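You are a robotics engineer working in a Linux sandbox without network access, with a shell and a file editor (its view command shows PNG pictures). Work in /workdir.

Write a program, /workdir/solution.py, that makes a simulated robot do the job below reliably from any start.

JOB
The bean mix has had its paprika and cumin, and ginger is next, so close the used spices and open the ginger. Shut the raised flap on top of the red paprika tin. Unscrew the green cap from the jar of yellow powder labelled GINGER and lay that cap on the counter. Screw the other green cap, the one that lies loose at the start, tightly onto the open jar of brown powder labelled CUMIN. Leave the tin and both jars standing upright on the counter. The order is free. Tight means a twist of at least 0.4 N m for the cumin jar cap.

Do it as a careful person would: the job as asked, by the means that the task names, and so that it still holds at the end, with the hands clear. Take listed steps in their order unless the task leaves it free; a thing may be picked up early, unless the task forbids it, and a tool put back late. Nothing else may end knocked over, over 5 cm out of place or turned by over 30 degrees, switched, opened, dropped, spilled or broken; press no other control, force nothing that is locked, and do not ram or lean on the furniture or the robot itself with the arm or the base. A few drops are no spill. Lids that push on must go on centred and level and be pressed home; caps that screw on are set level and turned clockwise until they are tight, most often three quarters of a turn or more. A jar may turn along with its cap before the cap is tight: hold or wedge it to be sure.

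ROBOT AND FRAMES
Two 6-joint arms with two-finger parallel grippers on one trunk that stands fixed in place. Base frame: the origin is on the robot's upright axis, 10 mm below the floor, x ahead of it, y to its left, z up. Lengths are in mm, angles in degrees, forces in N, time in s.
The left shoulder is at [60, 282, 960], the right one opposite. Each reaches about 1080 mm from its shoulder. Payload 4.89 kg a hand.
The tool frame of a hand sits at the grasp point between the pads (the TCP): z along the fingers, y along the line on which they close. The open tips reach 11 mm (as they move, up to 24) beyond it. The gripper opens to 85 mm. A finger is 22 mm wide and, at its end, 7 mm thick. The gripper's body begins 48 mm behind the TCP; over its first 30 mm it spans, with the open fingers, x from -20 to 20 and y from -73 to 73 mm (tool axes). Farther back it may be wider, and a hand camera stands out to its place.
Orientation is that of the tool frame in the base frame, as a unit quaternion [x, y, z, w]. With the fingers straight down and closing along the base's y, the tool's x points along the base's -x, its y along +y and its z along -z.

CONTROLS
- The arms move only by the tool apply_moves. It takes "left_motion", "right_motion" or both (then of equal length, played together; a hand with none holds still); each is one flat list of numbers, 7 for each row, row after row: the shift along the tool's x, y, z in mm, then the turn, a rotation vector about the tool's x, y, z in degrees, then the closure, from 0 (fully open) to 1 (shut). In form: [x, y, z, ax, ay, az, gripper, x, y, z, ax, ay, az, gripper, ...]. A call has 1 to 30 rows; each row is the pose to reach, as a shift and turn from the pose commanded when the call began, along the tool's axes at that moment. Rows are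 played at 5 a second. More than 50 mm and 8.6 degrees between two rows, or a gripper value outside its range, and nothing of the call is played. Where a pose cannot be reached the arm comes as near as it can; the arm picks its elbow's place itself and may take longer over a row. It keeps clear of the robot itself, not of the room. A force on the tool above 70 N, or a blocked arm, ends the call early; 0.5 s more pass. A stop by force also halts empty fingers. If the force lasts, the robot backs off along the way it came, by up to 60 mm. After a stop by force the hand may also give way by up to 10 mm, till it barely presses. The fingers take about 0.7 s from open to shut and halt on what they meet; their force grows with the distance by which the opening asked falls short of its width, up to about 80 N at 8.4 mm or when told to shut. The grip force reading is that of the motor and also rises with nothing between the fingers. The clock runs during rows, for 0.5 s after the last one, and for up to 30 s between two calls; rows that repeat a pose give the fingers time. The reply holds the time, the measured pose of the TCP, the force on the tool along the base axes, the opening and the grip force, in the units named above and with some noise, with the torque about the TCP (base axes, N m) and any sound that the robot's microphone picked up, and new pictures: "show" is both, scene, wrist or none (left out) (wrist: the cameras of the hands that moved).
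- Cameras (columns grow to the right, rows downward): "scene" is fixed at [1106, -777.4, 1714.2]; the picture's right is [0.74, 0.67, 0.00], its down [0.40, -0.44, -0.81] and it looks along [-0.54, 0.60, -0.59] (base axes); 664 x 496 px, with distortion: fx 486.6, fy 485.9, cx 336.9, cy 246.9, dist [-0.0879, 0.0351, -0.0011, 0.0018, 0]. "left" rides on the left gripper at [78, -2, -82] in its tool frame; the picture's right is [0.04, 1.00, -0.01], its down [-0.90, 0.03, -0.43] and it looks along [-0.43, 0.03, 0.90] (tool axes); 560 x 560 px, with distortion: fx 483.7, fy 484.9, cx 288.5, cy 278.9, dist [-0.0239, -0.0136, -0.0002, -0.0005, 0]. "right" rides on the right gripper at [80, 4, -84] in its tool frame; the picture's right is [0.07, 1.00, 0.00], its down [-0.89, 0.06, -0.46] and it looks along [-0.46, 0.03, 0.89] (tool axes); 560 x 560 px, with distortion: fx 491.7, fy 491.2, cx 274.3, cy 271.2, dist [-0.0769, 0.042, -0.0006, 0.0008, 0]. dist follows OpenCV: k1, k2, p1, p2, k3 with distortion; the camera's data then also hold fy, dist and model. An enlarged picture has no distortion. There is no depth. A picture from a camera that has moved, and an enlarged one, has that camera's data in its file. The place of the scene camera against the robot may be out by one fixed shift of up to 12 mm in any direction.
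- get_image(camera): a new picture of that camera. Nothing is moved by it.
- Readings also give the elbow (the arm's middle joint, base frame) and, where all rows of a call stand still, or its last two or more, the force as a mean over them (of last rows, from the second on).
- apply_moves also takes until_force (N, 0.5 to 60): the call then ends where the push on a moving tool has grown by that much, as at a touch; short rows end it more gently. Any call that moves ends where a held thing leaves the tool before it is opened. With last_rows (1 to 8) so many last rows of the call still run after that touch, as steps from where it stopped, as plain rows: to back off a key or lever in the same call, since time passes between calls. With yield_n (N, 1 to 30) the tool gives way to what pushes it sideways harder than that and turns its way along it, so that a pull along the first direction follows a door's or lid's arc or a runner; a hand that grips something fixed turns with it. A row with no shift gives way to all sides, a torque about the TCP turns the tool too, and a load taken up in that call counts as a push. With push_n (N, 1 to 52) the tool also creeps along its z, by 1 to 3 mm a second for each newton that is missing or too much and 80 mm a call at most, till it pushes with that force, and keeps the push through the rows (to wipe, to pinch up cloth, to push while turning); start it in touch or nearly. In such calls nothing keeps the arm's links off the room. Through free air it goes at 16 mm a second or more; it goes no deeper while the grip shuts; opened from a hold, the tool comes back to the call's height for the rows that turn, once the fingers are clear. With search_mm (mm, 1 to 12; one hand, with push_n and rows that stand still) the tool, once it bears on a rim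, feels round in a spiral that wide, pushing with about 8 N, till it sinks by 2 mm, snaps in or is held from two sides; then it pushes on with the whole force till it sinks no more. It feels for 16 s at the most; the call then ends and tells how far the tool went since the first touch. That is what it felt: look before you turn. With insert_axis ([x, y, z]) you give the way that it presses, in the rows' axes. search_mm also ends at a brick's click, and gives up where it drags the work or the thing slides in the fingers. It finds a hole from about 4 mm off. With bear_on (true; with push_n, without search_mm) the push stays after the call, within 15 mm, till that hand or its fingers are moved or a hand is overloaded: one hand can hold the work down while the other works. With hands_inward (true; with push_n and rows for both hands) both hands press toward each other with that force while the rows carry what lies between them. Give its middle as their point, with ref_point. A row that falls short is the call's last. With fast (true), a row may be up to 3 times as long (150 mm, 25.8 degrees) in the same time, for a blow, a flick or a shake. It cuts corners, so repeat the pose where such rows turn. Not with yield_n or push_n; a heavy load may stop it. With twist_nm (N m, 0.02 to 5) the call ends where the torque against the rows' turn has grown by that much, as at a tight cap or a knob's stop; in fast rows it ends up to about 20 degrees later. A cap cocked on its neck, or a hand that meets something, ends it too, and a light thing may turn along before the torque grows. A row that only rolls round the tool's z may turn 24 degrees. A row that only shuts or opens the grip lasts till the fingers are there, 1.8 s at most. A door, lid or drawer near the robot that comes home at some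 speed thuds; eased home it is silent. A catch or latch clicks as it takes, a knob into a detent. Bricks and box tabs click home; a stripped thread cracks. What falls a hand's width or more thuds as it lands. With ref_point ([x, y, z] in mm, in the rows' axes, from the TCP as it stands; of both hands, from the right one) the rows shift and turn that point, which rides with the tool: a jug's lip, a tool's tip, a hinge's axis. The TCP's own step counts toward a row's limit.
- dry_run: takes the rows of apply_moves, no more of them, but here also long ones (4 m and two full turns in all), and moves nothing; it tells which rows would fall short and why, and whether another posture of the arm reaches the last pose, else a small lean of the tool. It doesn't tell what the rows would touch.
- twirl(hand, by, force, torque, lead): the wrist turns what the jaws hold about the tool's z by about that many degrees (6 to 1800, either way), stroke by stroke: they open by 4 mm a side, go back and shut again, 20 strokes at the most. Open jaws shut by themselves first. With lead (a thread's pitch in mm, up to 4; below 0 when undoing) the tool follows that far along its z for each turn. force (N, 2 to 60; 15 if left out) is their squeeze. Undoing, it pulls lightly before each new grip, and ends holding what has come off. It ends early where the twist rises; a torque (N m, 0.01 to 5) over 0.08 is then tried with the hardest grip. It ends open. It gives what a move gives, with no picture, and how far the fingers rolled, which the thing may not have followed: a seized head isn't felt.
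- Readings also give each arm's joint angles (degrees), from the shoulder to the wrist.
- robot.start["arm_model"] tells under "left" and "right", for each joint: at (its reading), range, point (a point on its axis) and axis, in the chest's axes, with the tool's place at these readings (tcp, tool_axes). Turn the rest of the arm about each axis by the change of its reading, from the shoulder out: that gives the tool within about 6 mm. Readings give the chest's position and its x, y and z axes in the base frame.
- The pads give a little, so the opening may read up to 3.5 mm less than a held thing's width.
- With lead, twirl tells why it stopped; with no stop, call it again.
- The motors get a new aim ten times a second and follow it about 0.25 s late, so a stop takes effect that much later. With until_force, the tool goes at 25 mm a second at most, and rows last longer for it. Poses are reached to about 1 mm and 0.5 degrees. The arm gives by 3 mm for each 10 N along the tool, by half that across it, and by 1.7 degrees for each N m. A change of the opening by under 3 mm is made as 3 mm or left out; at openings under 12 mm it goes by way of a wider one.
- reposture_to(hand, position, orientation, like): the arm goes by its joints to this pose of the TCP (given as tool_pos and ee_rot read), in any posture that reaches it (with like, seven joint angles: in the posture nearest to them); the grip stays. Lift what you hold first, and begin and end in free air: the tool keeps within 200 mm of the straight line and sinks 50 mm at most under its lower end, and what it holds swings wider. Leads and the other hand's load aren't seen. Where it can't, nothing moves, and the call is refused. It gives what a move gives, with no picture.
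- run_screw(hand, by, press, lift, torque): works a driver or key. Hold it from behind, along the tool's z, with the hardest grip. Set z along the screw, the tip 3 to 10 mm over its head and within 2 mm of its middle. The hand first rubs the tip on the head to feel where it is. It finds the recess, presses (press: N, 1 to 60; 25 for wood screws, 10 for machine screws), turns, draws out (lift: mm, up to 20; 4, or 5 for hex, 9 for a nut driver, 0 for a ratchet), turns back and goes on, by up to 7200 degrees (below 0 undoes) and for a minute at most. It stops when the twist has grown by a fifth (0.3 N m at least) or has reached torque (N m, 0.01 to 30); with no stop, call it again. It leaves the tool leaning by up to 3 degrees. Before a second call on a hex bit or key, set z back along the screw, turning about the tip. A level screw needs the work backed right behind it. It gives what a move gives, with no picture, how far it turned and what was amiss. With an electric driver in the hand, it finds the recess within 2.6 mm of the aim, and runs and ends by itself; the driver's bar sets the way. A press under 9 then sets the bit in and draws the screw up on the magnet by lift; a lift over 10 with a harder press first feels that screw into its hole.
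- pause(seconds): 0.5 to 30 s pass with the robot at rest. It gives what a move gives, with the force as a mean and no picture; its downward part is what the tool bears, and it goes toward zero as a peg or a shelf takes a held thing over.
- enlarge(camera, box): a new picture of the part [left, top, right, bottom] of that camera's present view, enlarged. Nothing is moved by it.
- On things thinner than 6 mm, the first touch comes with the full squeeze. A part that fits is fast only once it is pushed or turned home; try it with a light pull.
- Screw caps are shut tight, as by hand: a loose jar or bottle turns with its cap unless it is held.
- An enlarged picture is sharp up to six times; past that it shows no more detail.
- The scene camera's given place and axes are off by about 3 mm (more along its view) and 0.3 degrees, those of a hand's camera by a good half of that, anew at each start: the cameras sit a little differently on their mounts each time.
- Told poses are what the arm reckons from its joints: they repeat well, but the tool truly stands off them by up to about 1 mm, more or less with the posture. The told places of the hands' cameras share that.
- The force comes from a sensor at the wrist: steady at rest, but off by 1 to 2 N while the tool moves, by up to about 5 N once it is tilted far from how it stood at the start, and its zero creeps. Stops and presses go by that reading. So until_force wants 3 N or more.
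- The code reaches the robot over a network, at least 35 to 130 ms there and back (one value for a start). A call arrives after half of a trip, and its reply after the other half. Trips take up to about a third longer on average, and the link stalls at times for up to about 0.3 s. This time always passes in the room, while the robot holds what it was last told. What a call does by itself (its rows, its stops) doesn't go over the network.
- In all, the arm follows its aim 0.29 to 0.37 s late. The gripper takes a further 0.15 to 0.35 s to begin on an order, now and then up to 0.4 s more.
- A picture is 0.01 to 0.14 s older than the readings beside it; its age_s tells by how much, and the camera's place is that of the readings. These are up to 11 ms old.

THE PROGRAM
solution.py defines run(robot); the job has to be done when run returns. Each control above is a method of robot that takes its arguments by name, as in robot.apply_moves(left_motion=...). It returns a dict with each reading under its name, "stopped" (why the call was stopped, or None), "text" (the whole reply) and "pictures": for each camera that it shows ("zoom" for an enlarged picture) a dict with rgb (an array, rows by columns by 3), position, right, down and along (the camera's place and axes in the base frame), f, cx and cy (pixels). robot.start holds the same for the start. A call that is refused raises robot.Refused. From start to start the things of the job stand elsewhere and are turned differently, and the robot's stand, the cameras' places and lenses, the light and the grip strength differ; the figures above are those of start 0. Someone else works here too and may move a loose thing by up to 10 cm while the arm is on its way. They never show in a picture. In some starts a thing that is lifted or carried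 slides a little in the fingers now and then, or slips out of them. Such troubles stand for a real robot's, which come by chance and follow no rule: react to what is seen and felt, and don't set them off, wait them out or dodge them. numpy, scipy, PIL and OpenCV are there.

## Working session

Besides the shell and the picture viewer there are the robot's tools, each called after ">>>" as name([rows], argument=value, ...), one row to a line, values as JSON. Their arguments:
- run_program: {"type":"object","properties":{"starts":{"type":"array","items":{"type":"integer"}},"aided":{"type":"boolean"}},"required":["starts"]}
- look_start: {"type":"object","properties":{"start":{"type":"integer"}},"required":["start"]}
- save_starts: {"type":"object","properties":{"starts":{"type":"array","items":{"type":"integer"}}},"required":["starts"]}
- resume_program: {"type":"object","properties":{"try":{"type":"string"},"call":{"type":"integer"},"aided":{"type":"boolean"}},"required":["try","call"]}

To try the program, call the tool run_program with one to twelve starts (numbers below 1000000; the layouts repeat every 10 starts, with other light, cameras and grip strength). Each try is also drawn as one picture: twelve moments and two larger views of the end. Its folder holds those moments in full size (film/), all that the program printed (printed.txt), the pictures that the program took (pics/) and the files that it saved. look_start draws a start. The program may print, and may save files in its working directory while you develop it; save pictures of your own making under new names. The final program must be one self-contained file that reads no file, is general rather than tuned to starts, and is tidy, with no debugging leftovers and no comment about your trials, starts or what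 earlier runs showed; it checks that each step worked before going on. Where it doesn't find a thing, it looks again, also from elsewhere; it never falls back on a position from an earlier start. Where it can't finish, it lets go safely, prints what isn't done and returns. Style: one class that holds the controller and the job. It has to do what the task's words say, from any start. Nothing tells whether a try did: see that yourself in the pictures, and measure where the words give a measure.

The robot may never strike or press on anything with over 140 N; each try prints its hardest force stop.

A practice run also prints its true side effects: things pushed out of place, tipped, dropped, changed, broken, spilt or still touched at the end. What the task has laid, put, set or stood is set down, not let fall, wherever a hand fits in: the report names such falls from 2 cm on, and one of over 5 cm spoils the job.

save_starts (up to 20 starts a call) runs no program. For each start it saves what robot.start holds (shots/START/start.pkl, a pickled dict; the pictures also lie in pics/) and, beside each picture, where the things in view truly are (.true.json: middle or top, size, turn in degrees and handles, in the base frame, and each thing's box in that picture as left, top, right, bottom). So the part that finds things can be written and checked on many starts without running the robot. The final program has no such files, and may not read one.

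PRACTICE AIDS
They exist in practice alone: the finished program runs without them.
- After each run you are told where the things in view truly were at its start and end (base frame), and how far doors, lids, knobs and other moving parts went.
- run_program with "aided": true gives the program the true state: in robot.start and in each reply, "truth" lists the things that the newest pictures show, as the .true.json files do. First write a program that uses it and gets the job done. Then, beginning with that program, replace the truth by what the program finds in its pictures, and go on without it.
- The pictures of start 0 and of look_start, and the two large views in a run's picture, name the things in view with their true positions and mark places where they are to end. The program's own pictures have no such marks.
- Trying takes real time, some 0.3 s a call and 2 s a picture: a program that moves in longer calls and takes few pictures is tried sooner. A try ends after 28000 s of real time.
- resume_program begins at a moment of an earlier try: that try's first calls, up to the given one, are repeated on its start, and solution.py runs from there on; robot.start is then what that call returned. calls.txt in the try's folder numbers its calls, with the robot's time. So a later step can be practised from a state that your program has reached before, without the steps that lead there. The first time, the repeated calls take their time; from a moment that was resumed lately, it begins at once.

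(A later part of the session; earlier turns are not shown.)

```bash
cd /workdir && ls && cat build.sh && wc -l src/*.py && cat src/a_head.py src/b_ctl.py
```

```text
build.sh
dev
pics
runs
shots
solution.py
src
start0
truth
#!/bin/bash
cd /workdir
cat src/a_head.py src/b_ctl.py src/c_see.py src/d_plan.py src/e_job.py > solution.py
[ -n "$1" ] && cat dev/log.py >> solution.py
[ -n "$2" ] && cat $2 >> solution.py
python -c "import ast;ast.parse(open('solution.py').read())" && wc -l solution.py
  358 src/a_head.py
  125 src/b_ctl.py
  240 src/c_see.py
  176 src/d_plan.py
  274 src/e_job.py
 1173 total
"""Shut the paprika tin, close the cumin jar and open the ginger jar.

The hand cameras map the counter from many sides. One hand then holds a jar from the side while
the other turns its cap from above; a thing that stands out of reach for that is moved first.
Lengths are in mm, angles in degrees, places in the base frame.
"""
import collections
import itertools

import cv2
import numpy as np
from scipy import ndimage
from scipy.spatial.transform import Rotation

HANDS = ("left", "right")
OTHER = {"left": "right", "right": "left"}
MIRROR = {"left": np.array([1.0, 1.0, 1.0]), "right": np.array([1.0, -1.0, 1.0])}
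UP = np.array([0.0, 0.0, 1.0])
LEVEL = np.array([1.0, 1.0, 0.0])

# The left arm; the right one is its mirror image.
ARM_FOOT = np.array([60.0, 420.0, 960.0])
UPPER_ARM, FOREARM, WRIST_OFFSET, WRIST_DROP, TOOL_LENGTH = 425.0, 392.0, 134.2, 100.0, 242.1
JOINT_RANGE = np.array([[-120, 120], [-85, 105], [15, 158], [-60, 267], [-165, 165], [-168, 168]])
MOUNT_PLAY = np.array([1.7, 1.7, 2.5, 0.17, 0.17, 0.17])

# Poses of the left hand in free air: x, y, z, azimuth, pitch, roll.
REST = {1: (480, 400, 1260, -10, 80, 180), -1: (570, 300, 1200, -15, 10, 0)}
SURVEY = (
    ((520, 110, 1380, -5, 73, 180), (520, 380, 1380, -12, 73, 180)),
    ((690, 540, 1265, -10, 88, 180), (690, 400, 1265, -10, 88, 180),
     (680, 240, 1265, 0, 88, 180), (660, 80, 1265, 0, 87, 180)),
    ((800, 90, 1265, -45, 59, 0), (830, 230, 1265, -40, 60, 0),
     (850, 370, 1265, -35, 62, 0), (850, 520, 1265, -30, 62, 0)),
)
SURVEY_OFFSETS = ((0, 0, 0), (-15, 25, 10), (-20, -25, 5))

# The mapped part of the counter: cell centres ahead, to the left and above its top.
CELL, LAYER = 4.0, 8.0
MAP_X = np.arange(560.0, 1240.0, CELL)
MAP_Y = np.arange(-680.0, 680.0, CELL)
MAP_H = np.arange(LAYER / 2, 420.0, LAYER)
MAP_XY = np.stack(np.meshgrid(MAP_X, MAP_Y, indexing="ij"), axis=-1)
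TALLEST = 320.0

# What the tops of the things look like, in nominal sizes; the true ones are measured.
RING = np.array([[np.cos(a), np.sin(a), 0.0] for a in np.radians(np.arange(0, 360, 15))])
TIN_SIDE = [[34.5, 0, 0], [34.5, 8, 0], [31, 13.5, 0], [20, 18.5, 0], [12, 18.5, 0],
            [0, 18.5, 0], [-12, 18.5, 0], [-20, 18.5, 0], [-31, 13.5, 0], [-34.5, 8, 0]]
TIN_HOLES = [[x, y, 0] for x in (10, 22.3) for y in (-7.2, 0, 7.2)] + [[16.2, -3.6, 0], [16.2, 3.6, 0]]
LIDS = {
    "cap": {"colour": "green", "rim": 22.4 * RING, "depth": 15.5, "holes": np.zeros((0, 3))},
    "sifter": {"colour": "cream", "rim": 20 * RING, "depth": 1.5, "holes": np.vstack([[0, 0, 0], 10.7 * RING[::4]])},
    "tin": {"colour": "cream", "rim": np.vstack([TIN_SIDE, np.negative(TIN_SIDE)]), "depth": 7.0,
            "holes": np.array(TIN_HOLES)},
}
JAR_RADIUS, JAR_HEIGHT, CAP_HEIGHT, TIN_HEIGHT, FLAP_LENGTH = 23.0, 101.0, 15.5, 85.0, 29.0
CAP_SEATED, CAP_TIGHT = 6.3, 3.2  # a cap's top over the jar's: resting on the thread, and screwed home
THREAD_PITCH = 4.0
TIGHT = 0.7  # N m, with a margin over the 0.4 asked for

# Ways to hold a jar: the fingers' pitch, their height on it and how the wrist is turned.
SIDE_GRIP, STEEP_GRIP = (10.0, 50.0, -1), (50.0, 66.0, 1)
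GRIP_AZIMUTHS = np.arange(-84.0, 85.0, 7.0)
JAR_STANDOFF, JAR_OPENING = 85.0, 70.0
CAP_STANDOFF, CAP_OPENING = 45.0, 62.0
FLAP_STANDOFF = 55.0
FLAP_LEANING = 70.0  # from this angle on, a push from above folds the flap and leaves the tin in place
JAR_HOVER = 38.0  # the TCP over an open jar's top, where a held cap clears it
CARRY_HEIGHT = 8.0
LEAST_ROOM = 3.0
SLANTS = (75, 60, 45)  # pitches at which a cap is fetched from too far for an upright hand
MOST_TRIES = 5


# ---------------------------------------------------------------------------------- geometry

def unit(v):
    return v / np.maximum(np.linalg.norm(v, axis=-1, keepdims=True), 1e-9)


def dot(a, b):
    return (a * b).sum(-1)


def heading(azimuth):
    a = np.radians(azimuth)
    return np.stack([np.cos(a), np.sin(a), np.zeros_like(a)], axis=-1)


def azimuth_of(v):
    return np.degrees(np.arctan2(v[..., 1], v[..., 0]))


def span(v):
    """Length of a vector as seen from above."""
    return np.hypot(v[..., 0], v[..., 1])


def tool_axes(azimuth, pitch, roll=0.0):
    """Tool frames with the fingers toward azimuth, pitched down; at roll 0 the camera is on top."""
    azimuth, pitch, roll = np.broadcast_arrays(azimuth, pitch, roll)
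    p, r = np.radians(pitch)[..., None], np.radians(roll)[..., None]
    z = heading(azimuth) * np.cos(p) - UP * np.sin(p)
    top = heading(azimuth) * np.sin(p) + UP * np.cos(p)
    x = top * np.cos(r) + np.cross(z, top) * np.sin(r)
    return np.stack([x, np.cross(z, x), z], axis=-1)


def ramp(value, zero, one):
    return np.clip((value - zero) / (one - zero), 0.0, 1.0)


def combinations(*values):
    return np.array(list(itertools.product(*values)), float)


# ---------------------------------------------------------------------------------- the arms

def tip_length(opening):
    """How far the fingertips reach beyond the TCP."""
    return np.interp(opening, [0, 20, 46, 62, 85], [23.8, 24.0, 21.6, 18.4, 11.0])


def lowest_tip(axes, opening):
    """How far the lowest corner of a fingertip lies under the TCP, with the fingers closing level."""
    return 11 * np.abs(axes[..., 2, 0]) - tip_length(opening) * axes[..., 2, 2]


def joints_for(hand, place, axes, wrist=1):
    """Joint angles for tool poses, with the wrist upright (1) or turned over (-1); NaN out of reach."""
    x, z = axes[..., 0] * MIRROR[hand], axes[..., 2] * MIRROR[hand]
    centre = place * MIRROR[hand] - TOOL_LENGTH * z - ARM_FOOT
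    swing = np.radians(azimuth_of(centre)) + np.arcsin(WRIST_OFFSET / np.maximum(span(centre), WRIST_OFFSET))
    ahead = heading(np.degrees(swing))
    across = np.cross(UP, ahead)
    drop = wrist * unit(np.cross(z, across))
    out, high = dot(centre - WRIST_DROP * drop, ahead), (centre - WRIST_DROP * drop)[..., 2]
    elbow = np.arccos(np.clip((out ** 2 + high ** 2 - UPPER_ARM ** 2 - FOREARM ** 2) / (2 * UPPER_ARM * FOREARM), -1, 1))
    shoulder = np.arctan2(out, high) - np.arctan2(FOREARM * np.sin(elbow), UPPER_ARM + FOREARM * np.cos(elbow))
    bend = (shoulder + elbow + np.arctan2(drop[..., 2], dot(drop, ahead)) + 1.33) % (2 * np.pi) - 1.33
    joints = np.degrees(np.stack([-swing, shoulder, elbow, bend, wrist * np.arccos(np.clip(-dot(z, across), -1, 1)),
                                  np.arctan2(dot(np.cross(drop, x), z), -dot(drop, x))], axis=-1))
    usable = ((joints > JOINT_RANGE[:, 0]) & (joints < JOINT_RANGE[:, 1])).all(-1) & (np.abs(joints[..., 4]) > 15)
    return np.where(usable[..., None], joints, np.nan)


def free_air_joints(hand, pose, wrist=1):
    """Joint angles for one of the listed poses, mirrored for the right hand."""
    return joints_for(hand, pose[:3] * MIRROR[hand], tool_axes(pose[3] * MIRROR[hand][1], *pose[4:]), wrist)


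def arm_at(hand, joints):
    """The tool's place and axes at these joint angles, and points along the forearm and wrist."""
    swing, shoulder, elbow, bend, turn, roll = np.moveaxis(np.radians(joints)[..., None], -2, 0)
    ahead = heading(-np.degrees(swing[..., 0]))
    across = np.cross(UP, ahead)
    upper, fore, drop = (ahead * np.sin(a) + UP * np.cos(a)
                         for a in (shoulder, shoulder + elbow, shoulder + elbow - bend + np.pi / 2))
    z = np.cross(across, drop) * np.sin(turn) - across * np.cos(turn)
    x = np.cross(z, drop) * np.sin(roll) - drop * np.cos(roll)
    knuckle = ARM_FOOT + UPPER_ARM * upper + FOREARM * fore
    centre = knuckle - WRIST_OFFSET * across + WRIST_DROP * drop
    links = ([knuckle - d * fore for d in (50, 110, 170, 230)] + [knuckle - d * across for d in (-12, 40, 90)]
             + [centre - d * drop for d in (55, 115)] + [centre + d * z for d in (-15, 40)])
    x, z = x * MIRROR[hand], z * MIRROR[hand]
    return (centre * MIRROR[hand] + TOOL_LENGTH * z, np.stack([x, np.cross(z, x), z], axis=-1),
            np.stack(links, axis=-2) * MIRROR[hand])


def arm_balls(hand, joints, opening, with_cap=False):
    """Centres and radii of balls that cover the fingers, hand, camera, wrist and forearm."""
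    half, tip = opening / 2, tip_length(opening)
    finger = [[x, half + 6, tip - d, 7.5] for x in (-5, 5) for d in (6, 18, 30)]
    finger += [[0, half + 12, tip - 44, 15], [0, 36 + half / 2, -42, 16], [0, 50, -66, 17], [0, 28, -82, 22]]
    body = [[0, 0, -68, 22], [-40, 0, -100, 20], [80, 0, -96, 20], [52, 0, -108, 18], [0, 0, -125, 39], [0, 0, -160, 41]]
    if with_cap:
        body += [[x, 0, 16, 10] for x in (-15, 0, 15)]
    balls = np.vstack([finger, np.multiply(finger, [1, -1, 1, 1]), body])
    place, axes, links = arm_at(hand, joints)
    centres = place[..., None, :] + balls[:, :3] @ np.swapaxes(axes, -1, -2)
    return np.concatenate([centres, links], axis=-2), np.append(balls[:, 3], np.full(links.shape[-2], 45.0))


def spaced(hand, route, step, count=None):
    """Joint angles along a route, so close that the tool goes at most a step and a row's turn between them."""
    dense = np.vstack([np.linspace(a, b, 25) for a, b in zip(route, route[1:])])
    places, axes, _ = arm_at(hand, dense)
    turns = np.degrees(np.linalg.norm(np.diff(axes, axis=0), axis=(1, 2)) / np.sqrt(2))
    rows = np.max([np.linalg.norm(np.diff(places, axis=0), axis=1) / step, turns / 7,
                   np.abs(np.diff(dense, axis=0)).max(1) / 9], axis=0)
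    progress = np.append(0, np.cumsum(rows))
    marks = np.linspace(0, progress[-1], (count or int(progress[-1]) + 1) + 1)
    return np.column_stack([np.interp(marks, progress, angles) for angles in dense.T])


def jar_grip_pose(feet, azimuth, grip):
    """The tool's place and axes when it holds a jar that stands at the feet."""
    axes = tool_axes(azimuth, grip[0])
    return feet + grip[1] * UP - 7 * axes[..., 2], axes


def on_flap(tin, angles, length=FLAP_LENGTH):
    """Where the middle of the tin's flap is, so far from its hinge, when it stands at these angles."""
    sift, a = heading(tin["yaw"]), np.radians(angles)[..., None]
    return tin["top"] + (4 + length * np.cos(a)) * sift + (2 + length * np.sin(a)) * UP


def swung(tin, angles):
    """The rotations about the flap's hinge that take it from upright to these angles."""
    turns = np.multiply.outer(90 - np.ravel(angles), heading(tin["yaw"] + 90))
    return Rotation.from_rotvec(turns, degrees=True).as_matrix().reshape(np.shape(angles) + (3, 3))


def toll(room):
    """What it costs to get this near to things, in mm of way."""
    return np.where(room > LEAST_ROOM, 400 * np.exp((LEAST_ROOM - np.maximum(room, 0)) / 7), np.inf)


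def cheapest_path(first, passing, last):
    """Cost and cells of the cheapest way through a grid, given what it costs to begin, pass and end in each cell."""
    moves = combinations(*[(-1, 0, 1)] * 3).astype(int)
    lengths = 10 * np.linalg.norm(moves, axis=1)
    cost, before = first, None
    while not np.array_equal(cost, before):
        near = ndimage.grey_erosion(cost, structure=-lengths.reshape(3, 3, 3), mode="constant", cval=np.inf)
        cost, before = np.minimum(cost, near + passing), cost
    path = [np.unravel_index((cost + last).argmin(), cost.shape)]
    total, padded = (cost + last).min(), np.pad(cost, 1, constant_values=np.inf)
    while np.isfinite(total) and cost[path[0]] < first[path[0]]:
        cells = path[0] + moves[lengths > 0]
        path.insert(0, tuple(cells[(padded[tuple(cells.T + 1)] + lengths[lengths > 0]).argmin()]))
    return total, np.array(path)


# ---------------------------------------------------------------------------------- pictures

def blur(image, sigma):
    return cv2.GaussianBlur(image, (0, 0), sigma)


def disc(radius):
    return cv2.getStructuringElement(cv2.MORPH_ELLIPSE, (2 * int(radius) + 1,) * 2)


def bridged(mask, reach):
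    """The mask with gaps narrower than twice the reach closed and its hollows filled."""
    grown = cv2.distanceTransform((~np.pad(mask, reach + 1)).astype(np.uint8), cv2.DIST_L2, 5) <= reach
    shrunk = cv2.distanceTransform(ndimage.binary_fill_holes(grown).astype(np.uint8), cv2.DIST_L2, 5) > reach
    return mask | shrunk[reach + 1:-reach - 1, reach + 1:-reach - 1]


def by_steepness(views):
    """The views that look straight down, and the slanted ones."""
    return [v for v in views if v["axes"][2, 2] < -0.97], [v for v in views if v["axes"][2, 2] >= -0.97]


def project(view, points):
    q = (points - view["eye"]) @ (view["K"] @ view["axes"]).T
    return np.clip(q[..., :2] / np.maximum(q[..., 2:], 1e-3), -9999, 9999)


def blot(view, image, points):
    """Clear what the convex body with these corners covers in a picture."""
    cv2.fillConvexPoly(image, cv2.convexHull(project(view, points).astype(np.int32)), 0)


def sample(image, pixels):
    """Values of a picture at pixel places of any shape; zero outside it."""
    flat = np.clip(pixels.reshape(-1, 2), -9, 9999).astype(np.float32)
    grid = np.pad(flat, ((0, 512 - len(flat) % 512), (0, 0))).reshape(-1, 512, 2)
    values = cv2.remap(image, grid, None, cv2.INTER_LINEAR).reshape((-1,) + image.shape[2:])
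    return values[:len(flat)].reshape(pixels.shape[:-1] + image.shape[2:])


def from_above(view, image, z):
    """A picture drawn onto the map, as if all it shows lay at height z."""
    cells = np.array([[0, CELL, MAP_X[0]], [CELL, 0, MAP_Y[0]], [0, 0, z]])
    cells[:, 2] -= view["eye"]
    return cv2.warpPerspective(image, view["K"] @ view["axes"] @ cells, (len(MAP_Y), len(MAP_X)),
                               flags=cv2.INTER_LINEAR | cv2.WARP_INVERSE_MAP)


def ground_points(view, z):
    """Where each pixel's ray meets the level z."""
    rows, cols = np.indices(view["seen"].shape)
    rays = np.stack([cols, rows, np.ones_like(rows)], -1) @ np.linalg.inv(view["K"] @ view["axes"]).T
    return view["eye"] + rays * ((z - view["eye"][2]) / np.minimum(rays[..., 2:], -1e-3))


def colour_classes(tone):
    """How much each pixel looks like each material, from its tone against the counter's."""
    light, redness, warmth = np.moveaxis(tone, -1, 0)
    chroma = np.hypot(redness, warmth)
    hue = np.degrees(np.arctan2(warmth, redness))
    return {
        "green": ramp(hue, 92, 104) * ramp(hue, 150, 135) * ramp(chroma, 0.08, 0.17) * ramp(light, -0.25, -0.55),
        "yellow": ramp(hue, 56, 64) * ramp(hue, 92, 84) * ramp(chroma, 0.14, 0.26) * ramp(light, -1.2, -0.8),
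        "brown": ramp(hue, 38, 46) * ramp(hue, 72, 64) * ramp(chroma, 0.14, 0.26) * ramp(light, -0.1, -0.4),
        "red": ramp(hue, 5, 15) * ramp(hue, 46, 38) * ramp(chroma, 0.2, 0.35),
        "cream": (ramp(hue, 25, 42) * ramp(hue, 92, 78) * ramp(chroma, 0.04, 0.075) * ramp(chroma, 0.3, 0.22)
                  * ramp(light, -0.75, -0.45)),
    }


def lid_evidence(lid, view, poses):
    """For a lid at poses (x, y, z, yaw, scale): how well its colour, rim and holes show, and how much is in sight."""
    along = heading(poses[:, 3])
    frames = np.stack([along, np.cross(UP, along), np.broadcast_to(UP, along.shape)], 1) * poses[:, 4, None, None]
    centres = poses[:, None, :3]
    outward = unit(np.cross(np.roll(lid["rim"], -1, 0) - np.roll(lid["rim"], 1, 0), UP)) @ frames
    rim = centres + lid["rim"] @ frames
    rim[..., 2] -= lid["depth"] * poses[:, 4:] * (dot(view["eye"] - rim, outward) > 0)
    on_rim = project(view, rim)
    step = project(view, rim + outward) - on_rim
    seen = sample(view["seen"], on_rim)
    inside = (sample(view[lid["colour"]], on_rim - 3 * step) + sample(view[lid["colour"]], on_rim - 7 * step)) / 2
    outside = sample(view[lid["colour"]], on_rim + 5 * step)
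    jump = (sample(view["tone"], on_rim + 0.9 * step) - sample(view["tone"], on_rim - 0.9 * step)) * [0.5, 1.5, 1.5]
    jump = np.sqrt(dot(jump, jump))
    holes = sample(view["spots"], project(view, centres + lid["holes"] @ frames)).sum(-1) / max(len(lid["holes"]), 1)
    return np.stack([(seen * inside * (1 - 0.5 * outside)).mean(-1), (seen * inside * jump / (jump + 0.2)).mean(-1),
                     holes, seen.mean(-1)], axis=-1)


def fit_lid(kind, views, pose, spread):
    """The pose near the given one at which a lid best explains the views, and its evidence there."""
    views = [v for v in views if sample(v["seen"], project(v, pose[:3] + JAR_RADIUS * RING)).mean() > 0.35]
    for view in views:
        pixels_per_mm = view["K"][0, 0] / np.linalg.norm(pose[:3] - view["eye"])
        light = view["tone"][..., 0]
        dents = cv2.morphologyEx(light, cv2.MORPH_BLACKHAT, disc(3 * pixels_per_mm + 1))
        dents = blur(dents / (dents + 0.3), 0.7 * pixels_per_mm)
        view["spots"] = (dents - blur(dents, 3 * pixels_per_mm)) * view["seen"]
    chance = np.random.default_rng(0)
    spread, best = np.array(spread, float), pose[None]
    for narrowing in 0.55 ** np.arange(9):
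        poses = best[chance.integers(len(best), size=1500)] + chance.normal(size=(1500, 5)) * spread * narrowing
        poses[::2, 3] += 180 * (spread[3] >= 90)
        poses = np.vstack([best, poses])
        totals = sum((lid_evidence(LIDS[kind], view, poses) for view in views), np.zeros((len(poses), 4)))
        evidence = totals[:, :3] / np.maximum(totals[:, 3:], 0.7 * len(views) + 1e-3)
        strain = (((poses - pose) / np.maximum(spread, 1e-6))[:, [0, 1, 2, 4]] ** 2).sum(-1)
        ranks = np.argsort(0.004 * strain - evidence @ [0.5, 1.0, 1.0])
        best = poses[ranks[:25]]
    return best[0], evidence[ranks[0]]


def flap_angle(tin, views):
    """The angle at which the flap's end stands out most clearly in the views."""
    angles = np.arange(20.0, 131, 2)
    across = np.outer((-11, -5, 5, 11), heading(tin["yaw"] + 90))
    points = np.hstack([on_flap(tin, angles, length)[:, None] + across for length in (22, 25, 28)])
    shown = sum(sample(view["cream"], project(view, points)).mean(-1) for view in views)
    narrow, wide = (ndimage.gaussian_filter1d(shown, sigma, mode="nearest") for sigma in (1.5, 6))
    return angles[(narrow - wide)[angles < 110].argmax()]


class SpiceJob:
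    """The controller and the job. A step that goes wrong raises RuntimeError and is begun anew."""

    def __init__(self, robot):
        self.robot = robot
        self.now = robot.start
        self.heard = ""
        self.closure = {hand: 0.0 for hand in HANDS}
        self.lifted = {}  # hand: the name of the thing that it bears
        self.way_out = {}  # hand: how far it has to back off to be clear of its work
        self.mount = {hand: np.zeros(6) for hand in HANDS}
        self.cast = {}
        self.counter, self.edge = 900.0, (780.0, 0.0)  # only where the search for them begins
        self.things = {}
        self.gaps = None
        self.flap_pressed = self.cumin_tight = False

    # ------------------------------------------------------------------------------ moving

    def call(self, control, **arguments):
        """Use one of the robot's controls; gives the reason why it stopped early, if it did."""
        self.now = getattr(self.robot, control)(**arguments)
        self.heard += " ".join(line for line in self.now["text"].splitlines() if line.startswith("heard"))
        return self.now["stopped"]

    def pose(self, hand):
        return np.array(self.now[hand + "_tool_pos"], float), Rotation.from_quat(self.now[hand + "_ee_rot"]).as_matrix()

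    def joints(self, hand):
        return np.delete(np.array(self.now[hand + "_joint angles"], float), 2)

    def width(self, hand):
        return self.now[hand + "_grip_width"]

    def grips(self, hand):
        """Whether the fingers are shut on something as wide as a jar or its cap."""
        return self.closure[hand] == 1 and abs(self.width(hand) - 2 * JAR_RADIUS) < 6

    def play(self, rows, **options):
        """Play rows of shifts and turns, for each hand along its own axes."""
        motions = {hand + "_motion": np.column_stack([part, np.full(len(part), self.closure[hand])]).ravel().tolist()
                   for hand, part in rows.items()}
        return self.call("apply_moves", **motions, **options)

    def follow(self, paths, **options):
        """Lead hands through places and axes, one of each a row; gives the reason for an early stop."""
        for first in range(0, max(len(places) for places, _ in paths.values()), 24):
            rows = {}
            for hand, (places, axes) in paths.items():
                origin, frame = self.pose(hand)
                turns = Rotation.from_matrix(frame.T @ axes[first:first + 24]).as_rotvec(degrees=True)
                rows[hand] = np.hstack([(places[first:first + 24] - origin) @ frame, turns])
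            stopped = self.play(rows, **options)
            if stopped:
                return stopped
        return None

    def swing(self, routes, step=40.0):
        """Move arms through free air by way of the given joint angles."""
        routes = {hand: [self.joints(hand), *route] for hand, route in routes.items()}
        count = max(len(spaced(hand, route, step)) for hand, route in routes.items())
        stopped = self.follow({hand: arm_at(hand, spaced(hand, route, step, count)[1:])[:2]
                               for hand, route in routes.items()})
        missed = max(np.linalg.norm(self.pose(hand)[0] - arm_at(hand, route[-1])[0]) for hand, route in routes.items())
        if stopped or missed > 8:
            raise RuntimeError(stopped or "an arm fell short")

    def glide(self, hand, place, axes=None, step=8.0, **options):
        """Move a hand along a straight line; the axes, if given, differ little from its present ones."""
        origin, frame = self.pose(hand)
        count = int(np.linalg.norm(place - origin) / step) + 1
        path = np.linspace(origin, place, count + 1)[1:], np.tile(frame if axes is None else axes, (count, 1, 1))
        return self.follow({hand: path}, **options)

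    def reach_in(self, hand, place, axes):
        """Move the open fingers round a thing, ready to stop at a touch."""
        self.way_out[hand] = np.linalg.norm(place - self.pose(hand)[0])
        if self.glide(hand, place, axes, step=5.0, until_force=10):
            raise RuntimeError("the fingers met something")

    def touch_down(self, hand, depth, force=4.0):
        """Sink slowly, by that depth at most, until the tool bears on something; tells whether it does."""
        down = np.append(-UP @ self.pose(hand)[1], np.zeros(3))
        rows = np.outer(np.linspace(0, depth, min(int(depth / 1.2), 30) + 1)[1:], down)
        return bool(self.play({hand: rows}, until_force=force))

    def jaws(self, hand, opening):
        self.closure[hand] = 1 - opening / 85
        self.play({hand: np.zeros((2, 6))})

    def grasp(self, hand):
        """Shut the fingers on a jar or a cap, gently until they touch it."""
        if self.width(hand) > 2 * JAR_RADIUS + 14:
            self.jaws(hand, 2 * JAR_RADIUS + 5)
        self.jaws(hand, 0)
        if not self.grips(hand):
            raise RuntimeError("the fingers did not get hold")

    def spin(self, hand):
        """How far the hand is rolled clockwise from the middle of its range."""
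        return -MIRROR[hand][1] * self.joints(hand)[5]

    def roll(self, hand, by, step=20.0, lead=0.0, **options):
        """Roll a hand clockwise, following a thread of that lead; gives the reason for an early stop."""
        count = int(abs(by) / step) + 1
        for first in range(0, count, 30):
            angles = np.arange(1, min(30, count - first) + 1) * by / count
            stopped = self.play({hand: np.outer(angles, [0, 0, lead / 360, 0, 0, 1])}, **options)
            if stopped:
                return stopped
        return None

    def travel(self, hand, goal):
        """Bring an arm to these joint angles, round all that is in the way."""
        wrist = int(np.sign(goal[4]))
        if self.joints(hand)[4] * wrist < 0:
            self.travel(hand, free_air_joints(hand, REST[-wrist], -wrist))
            rest = free_air_joints(hand, REST[wrist], wrist)
            place, axes, _ = arm_at(hand, rest)
            self.call("reposture_to", hand=hand, position=place.tolist(), like=np.insert(rest, 2, 0).tolist(),
                      orientation=Rotation.from_matrix(axes).as_quat().tolist())
            if self.joints(hand)[4] * wrist < 0:
                raise RuntimeError("the wrist did not turn over")
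        self.swing({hand: self.route(hand, goal)}, step=18.0 if hand in self.lifted else 30.0)
```

```bash
cd /workdir && cat src/c_see.py
```

```text
    # ------------------------------------------------------------------------------ seeing

    def look(self, hand):
        """A new picture of a hand camera, undistorted, with the hand's own fingers masked."""
        picture = self.robot.get_image(camera=hand)["pictures"][hand]
        K = np.array([[picture["f"], 0, picture["cx"]], [0, picture.get("fy", picture["f"]), picture["cy"]], [0, 0, 1]])
        shape = picture["rgb"].shape[:2]
        maps = cv2.initUndistortRectifyMap(K, np.array(picture.get("dist", np.zeros(5)), float), None, K,
                                           shape[::-1], cv2.CV_32FC1)
        view = {"hand": hand, "K": K, "seen": np.pad(np.ones(np.subtract(shape, 6), np.float32), 3),
                "rgb": cv2.remap(picture["rgb"].astype(np.float32), *maps, cv2.INTER_LINEAR,
                                 borderMode=cv2.BORDER_REPLICATE),
                "told": (np.array(picture["position"], float),
                         np.array([picture["right"], picture["down"], picture["along"]], float))}
        self.aim(view)
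        place, axes = self.pose(hand)
        half = self.width(hand) / 2
        for side in (-1, 1):
            finger = combinations((-13, 12.5), (side * (half - 2), side * (half + 18)), (-40, tip_length(2 * half)))
            blot(view, view["seen"], place + finger @ axes.T)
        self.balance(view)
        return view

    def aim(self, view):
        """Give a view its camera pose, corrected for how the camera sits on its mount."""
        (eye, axes), error = view["told"], self.mount[view["hand"]]
        view["eye"] = eye + error[:3] @ axes
        view["axes"] = Rotation.from_rotvec(error[3:], degrees=True).as_matrix() @ axes

    def balance(self, view):
        """Give a view its tones (lightness, redness, warmth) against the bare counter, and its colours."""
        rgb = blur(view["rgb"], 1.0) + 1.0
        inland = self.inland(ground_points(view, self.counter))
        tiles = rgb[(inland > 10) & (inland < 330) & (view["seen"] > 0)]
        if len(tiles) < 5000:
            tiles = rgb[view["seen"] > 0]
        tiles = tiles[::7]
        tints = tiles / tiles.mean(1, keepdims=True)
        cast = self.cast.setdefault(view["hand"], np.median(tints, 0))
        level = tiles.mean(1)
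        unlike = np.linalg.norm(tints - cast, axis=1) + (level < 0.35 * np.percentile(level, 90))
        plain = unlike <= max(0.06, np.percentile(unlike, 10))
        white = np.median(tints[plain], 0) * np.median(level[plain])
        red, green, blue = np.moveaxis(np.log(rgb / white + 0.05).astype(np.float32), -1, 0)
        view["tone"] = np.dstack([(red + green + blue) / 3, blur(red - green, 1.0), blur(green - blue, 1.0)])
        view.update({name: share * view["seen"] for name, share in colour_classes(view["tone"]).items()})

    def inland(self, points):
        """How far points lie behind the counter's front edge."""
        ahead, slope = self.edge
        return (points[..., 0] - ahead - slope * points[..., 1]) / np.hypot(1, slope)

    def mark_outlines(self, view):
        """Mark the pixels that surely show a thing, and the faint lines that may be a thing or grout."""
        light, redness, warmth = np.moveaxis(view["tone"], -1, 0)
        inland = self.inland(ground_points(view, self.counter))
        view["tells"] = cv2.erode(view["seen"], disc(4)) * (inland > 8)
        tinted = np.hypot(blur(redness, 1.5), blur(warmth, 1.5)) > 0.08 + 0.06 * np.clip(-light, 0, 1)
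        relief = np.abs(blur(light, 0.8) - blur(light, 2.6))
        bare = (inland < 400) & (cv2.erode(view["tells"] * ~tinted, disc(12)) > 0)
        grain, grout = np.percentile(relief[bare], (40, 95)) if bare.sum() > 5000 else (0.005, 0.03)
        view["faint"] = view["tells"] * (relief > max(6 * grain, 0.014))
        view["sure"] = view["tells"] * (tinted | (relief > np.clip(2.3 * grout, 0.03, 0.1)) | (light < -1.1))

    def mark_clutter(self, views):
        """Fill the outlines of things; faint lines that steep and slanted views agree on are grout."""
        grout = np.ones(MAP_XY.shape[:2], np.float32)
        for group in by_steepness(views):
            lined, bare = (sum(from_above(v, cv2.dilate(v[key], disc(2)) * (1 - v["sure"]), self.counter)
                               for v in group) for key in ("faint", "tells"))
            grout *= cv2.dilate((lined > 0.35 * bare + 0.1).astype(np.float32), disc(1))
        for view in views:
            cells = (ground_points(view, self.counter)[..., 1::-1] - [MAP_Y[0], MAP_X[0]]) / CELL
            marks = np.maximum(view["sure"], view["faint"] * (sample(grout, cells) < 0.3))
            parts, _ = ndimage.label(cv2.dilate(marks, disc(5)))
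            hulls = np.zeros_like(marks)
            for k, box in enumerate(ndimage.find_objects(parts), 1):
                part = (parts[box] == k) & (marks[box] > 0)
                if view["sure"][box][part].sum() > 25:
                    pixels = (np.argwhere(part) + [box[0].start, box[1].start])[:, ::-1]
                    cv2.fillConvexPoly(hulls, cv2.convexHull(pixels.astype(np.int32)), 1)
            view["clutter"] = hulls * bridged(marks * hulls > 0, 34)

    def find_edge(self, views):
        """The counter's front edge: the line where its colour ends, seen from above."""
        views = by_steepness(views)[0]
        seen = sum(from_above(v, v["seen"], self.counter) for v in views)
        tint = sum(from_above(v, np.hypot(v["tone"][..., 1], v["tone"][..., 2]).clip(0, 0.15) * v["seen"],
                              self.counter) for v in views) / np.maximum(seen, 1e-3)
        step = (np.roll(tint, 2, 0) - np.roll(tint, -2, 0)) * (cv2.erode(seen, disc(3)) > 0.9)
        step[:3] = 0
        ahead, slope = np.meshgrid(np.arange(615.0, 860.0), np.arange(-0.35, 0.35, 0.004))
        columns = np.arange(0, len(MAP_Y), 3)
        rows = (ahead[..., None] + slope[..., None] * MAP_Y[columns] - MAP_X[0]) / CELL
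        score = sample(blur(step, 1.0), np.stack(np.broadcast_arrays(columns, rows), -1)).sum(-1)
        self.edge = (ahead.flat[score.argmax()], slope.flat[score.argmax()])

    def calibrate(self, views):
        """Find the counter's height and the cameras' mounts that make the grout lines of all views agree."""
        def lines(view, sigma):
            bare = cv2.erode(view["tells"] * (1 - view["sure"]), disc(8))
            ridge = blur(view["tone"][..., 0], 2.2 * sigma) - blur(view["tone"][..., 0], sigma)
            return np.tanh(ridge / (1e-3 + 3 * np.abs(ridge[bare > 0]).mean())) * blur(bare, 2.0), bare

        def read(images, xy, z):
            points = np.column_stack([xy, np.full(len(xy), z)])
            return np.array([sample(image, project(v, points)) for v, image in zip(views, images)])

        def adopt(values):
            self.counter = values[12]
            self.mount = {hand: values[6 * k:6 * k + 6] * MOUNT_PLAY for k, hand in enumerate(HANDS)}
            for view in views:
                self.aim(view)

        def mismatch(values, ridges, xy, weights):
            adopt(values)
            seen = read(ridges, xy, self.counter)
            return ((seen - (seen * weights).sum(0) / weights.sum(0)))[weights]

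        cells = MAP_XY[(self.inland(MAP_XY) > 12) & (MAP_XY[..., 0] < 1120)]
        values = np.zeros(13)
        for sigma in (3.5, 1.8):
            ridges, bare = zip(*(lines(view, sigma) for view in views))
            if not values.any():
                levels = self.counter + np.arange(-45.0, 46.0, 3.0)
                agreement = [(r.sum(0) ** 2 - (r ** 2).sum(0)).sum() for r in (read(ridges, cells, z) for z in levels)]
                values[12] = levels[np.argmax(agreement)]
            weights = read(bare, cells, values[12]) > 0.99
            useful = (weights.sum(0) >= 3) & (np.abs(read(ridges, cells, values[12]).sum(0)) > 0.15 * weights.sum(0))
            data = (ridges, cells[useful], weights[:, useful])
            prior = np.diag([4.0] * 12 + [0.0])
            for _ in range(6):
                error = mismatch(values, *data)
                slopes = np.column_stack([mismatch(values + d, *data) - mismatch(values - d, *data)
                                          for d in 0.25 * np.eye(13)]) / 0.5
                trusted = slopes / (1 + (error / 0.4) ** 2)[:, None]
                values = values - np.linalg.solve(trusted.T @ slopes + prior, trusted.T @ error + prior @ values)
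            adopt(values)

    def carve(self, views):
        """Heights of all that stands on the counter: the space through which few views saw bare background."""
        groups = [[(v, np.dstack([v["tells"], v["tells"] * v["clutter"]])) for v in group]
                  for group in by_steepness(views)]
        heights = np.zeros(MAP_XY.shape[:2], np.float32)
        standing = on_counter = self.inland(MAP_XY) > 12
        for h in MAP_H[MAP_H < TALLEST]:
            (steep, steep_votes), (slanted, slanted_votes) = (
                np.moveaxis(sum(from_above(v, layer, self.counter + h) for v, layer in group), -1, 0)
                for group in groups)
            filled = ((steep_votes + slanted_votes >= 0.66 * (steep + slanted) - 0.01)
                      & (steep_votes >= 0.49 * steep) & (slanted_votes >= 0.49 * slanted))
            standing = standing & filled
            glass = on_counter & filled & (h < 120) & (steep > 0.9) & (slanted > 1.9) & (steep_votes > 0.6 * steep)
            heights[standing | glass] = h + LAYER / 2
        return heights

    def likeness(self, views, feet):
        """For each thing and each lid that it may show, how well it explains the views when standing at the feet."""
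        def share(colour, offsets, group=views):
            pixels = [project(view, feet[:, None] + offsets) for view in group]
            shown, seen = (sum(sample(v[key], p).mean(-1) for v, p in zip(group, pixels)) for key in (colour, "seen"))
            return shown / (seen + 0.15)

        def cap(height):
            return share("green", height * UP + np.vstack([19 * around, 8 * around[::3]])) - share("green", height * UP + 36 * around)

        slanted, around = by_steepness(views)[1], RING[::2]
        yellow, brown, red = (share(c, np.arange(8.0, 72, 4)[:, None] * UP, slanted) for c in ("yellow", "brown", "red"))
        jars = {"ginger": ramp(yellow - brown, 0.0, 0.15),
                "cumin": ramp(brown - red - yellow - share("brown", 55 * UP + 55 * around, slanted), 0.0, 0.15)}
        tops = {"cap": cap(JAR_HEIGHT + CAP_TIGHT),
                "sifter": share("cream", JAR_HEIGHT * UP + 17 * around) - 0.5 * share("cream", JAR_HEIGHT * UP + 30 * around)}
        scores = {(name, kind): jars[name] * tops[kind] for name in jars for kind in tops}
        scores["cap", "cap"] = cap(CAP_HEIGHT)
        body = (share("red", np.vstack([h * UP + 22 * around for h in (10, 30, 50)]), slanted)
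                - share("red", 40 * UP + 70 * around, slanted))
        scores["tin", "tin"] = share("cream", TIN_HEIGHT * UP + np.vstack([15 * around, 7 * around[::3]])) * ramp(body, 0.02, 0.2)
        return scores

    def find_things(self, views):
        """Place the jars, the tin and the loose cap, as far as the views show them."""
        cells = MAP_XY[(self.inland(MAP_XY) > 5) & (MAP_XY[..., 0] < 1150)]
        feet = np.column_stack([cells, np.full(len(cells), self.counter)])
        before, self.things = self.things, {}
        for (name, kind), scores in sorted(self.likeness(views, feet).items(), key=lambda item: -item[1].max()):
            for other in self.things.values():
                scores = scores * (span(feet - other["top"]) > 40)
            if name in self.things or scores.max() < 0.35:
                continue
            height = {"cap": CAP_HEIGHT, "tin": TIN_HEIGHT}.get(name, JAR_HEIGHT + CAP_TIGHT * (kind == "cap"))
            doubt = 10 if name == "tin" else 3
            pose, (colour, rim, holes) = fit_lid(kind, views, np.append(feet[scores.argmax()] + height * UP, [0, 1]),
                                                 [doubt, doubt, 3, 90, 0.025])
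            if colour > 0.45 and rim > 0.12:
                self.things[name] = {"lid": kind, "top": pose[:3], "yaw": pose[3], "scale": pose[4], "open": holes > 0.08}
        tin = self.things.get("tin")
        if tin:
            tin["angle"] = flap_angle(tin, views) if tin["open"] else 20.0
            if not tin["open"]:  # with its holes covered, both ends look alike
                tin["yaw"] += 180 * round((before.get("tin", tin)["yaw"] - tin["yaw"]) / 180)

    def map_clutter(self, views):
        """Note for all space over the counter how far it is from things that are no part of the job."""
        self.mark_clutter(views)
        known = np.zeros(MAP_XY.shape[:2], bool)
        for name in self.things:
            top, radius = self.bulk(name)
            known |= span(MAP_XY - top[:2]) < radius + 10
            outline = top + (radius + 4) * RING
            for view in views:
                blot(view, view["tells"], np.vstack([outline, outline * LEVEL + self.counter * UP]))
        heights = ndimage.grey_opening(self.carve(views) * ~known, size=3)
        heights[-1] = TALLEST
        self.gaps = ndimage.distance_transform_edt(MAP_H > heights[..., None], sampling=(CELL, CELL, LAYER))

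    def survey(self, offset):
        """Look the counter over with both hands, from the listed poses shifted by an offset, and map it."""
        views = []
        for row in SURVEY:
            for poses in zip(row, row[::-1]):
                self.swing({hand: [free_air_joints(hand, np.add(pose, [*offset, 0, 0, 0]))]
                            for hand, pose in zip(HANDS, poses)})
                views += [self.look(hand) for hand in HANDS]
        self.swing({hand: [free_air_joints(hand, REST[1])] for hand in HANDS})
        self.find_edge(views)
        for view in views:
            self.mark_outlines(view)
        self.calibrate(views)
        self.find_edge(views)
        self.find_things(views)
        self.map_clutter(views)

    def confirm(self, name, views):
        """Check in new views that a thing is where it was, with the lid it had; gives its top as they show it."""
        thing = self.things[name]
        expected = np.append(thing["top"], [thing["yaw"], thing["scale"]])
        pose, (colour, rim, _) = fit_lid(thing["lid"], views, expected, [2.5, 2.5, 1.5, 3 if name == "tin" else 90, 0.005])
        if colour < 0.5 or rim < 0.15 or np.linalg.norm(pose[:3] - thing["top"]) > 8:
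            raise RuntimeError(f"the {name} is not as expected")
        return pose[:3]
```

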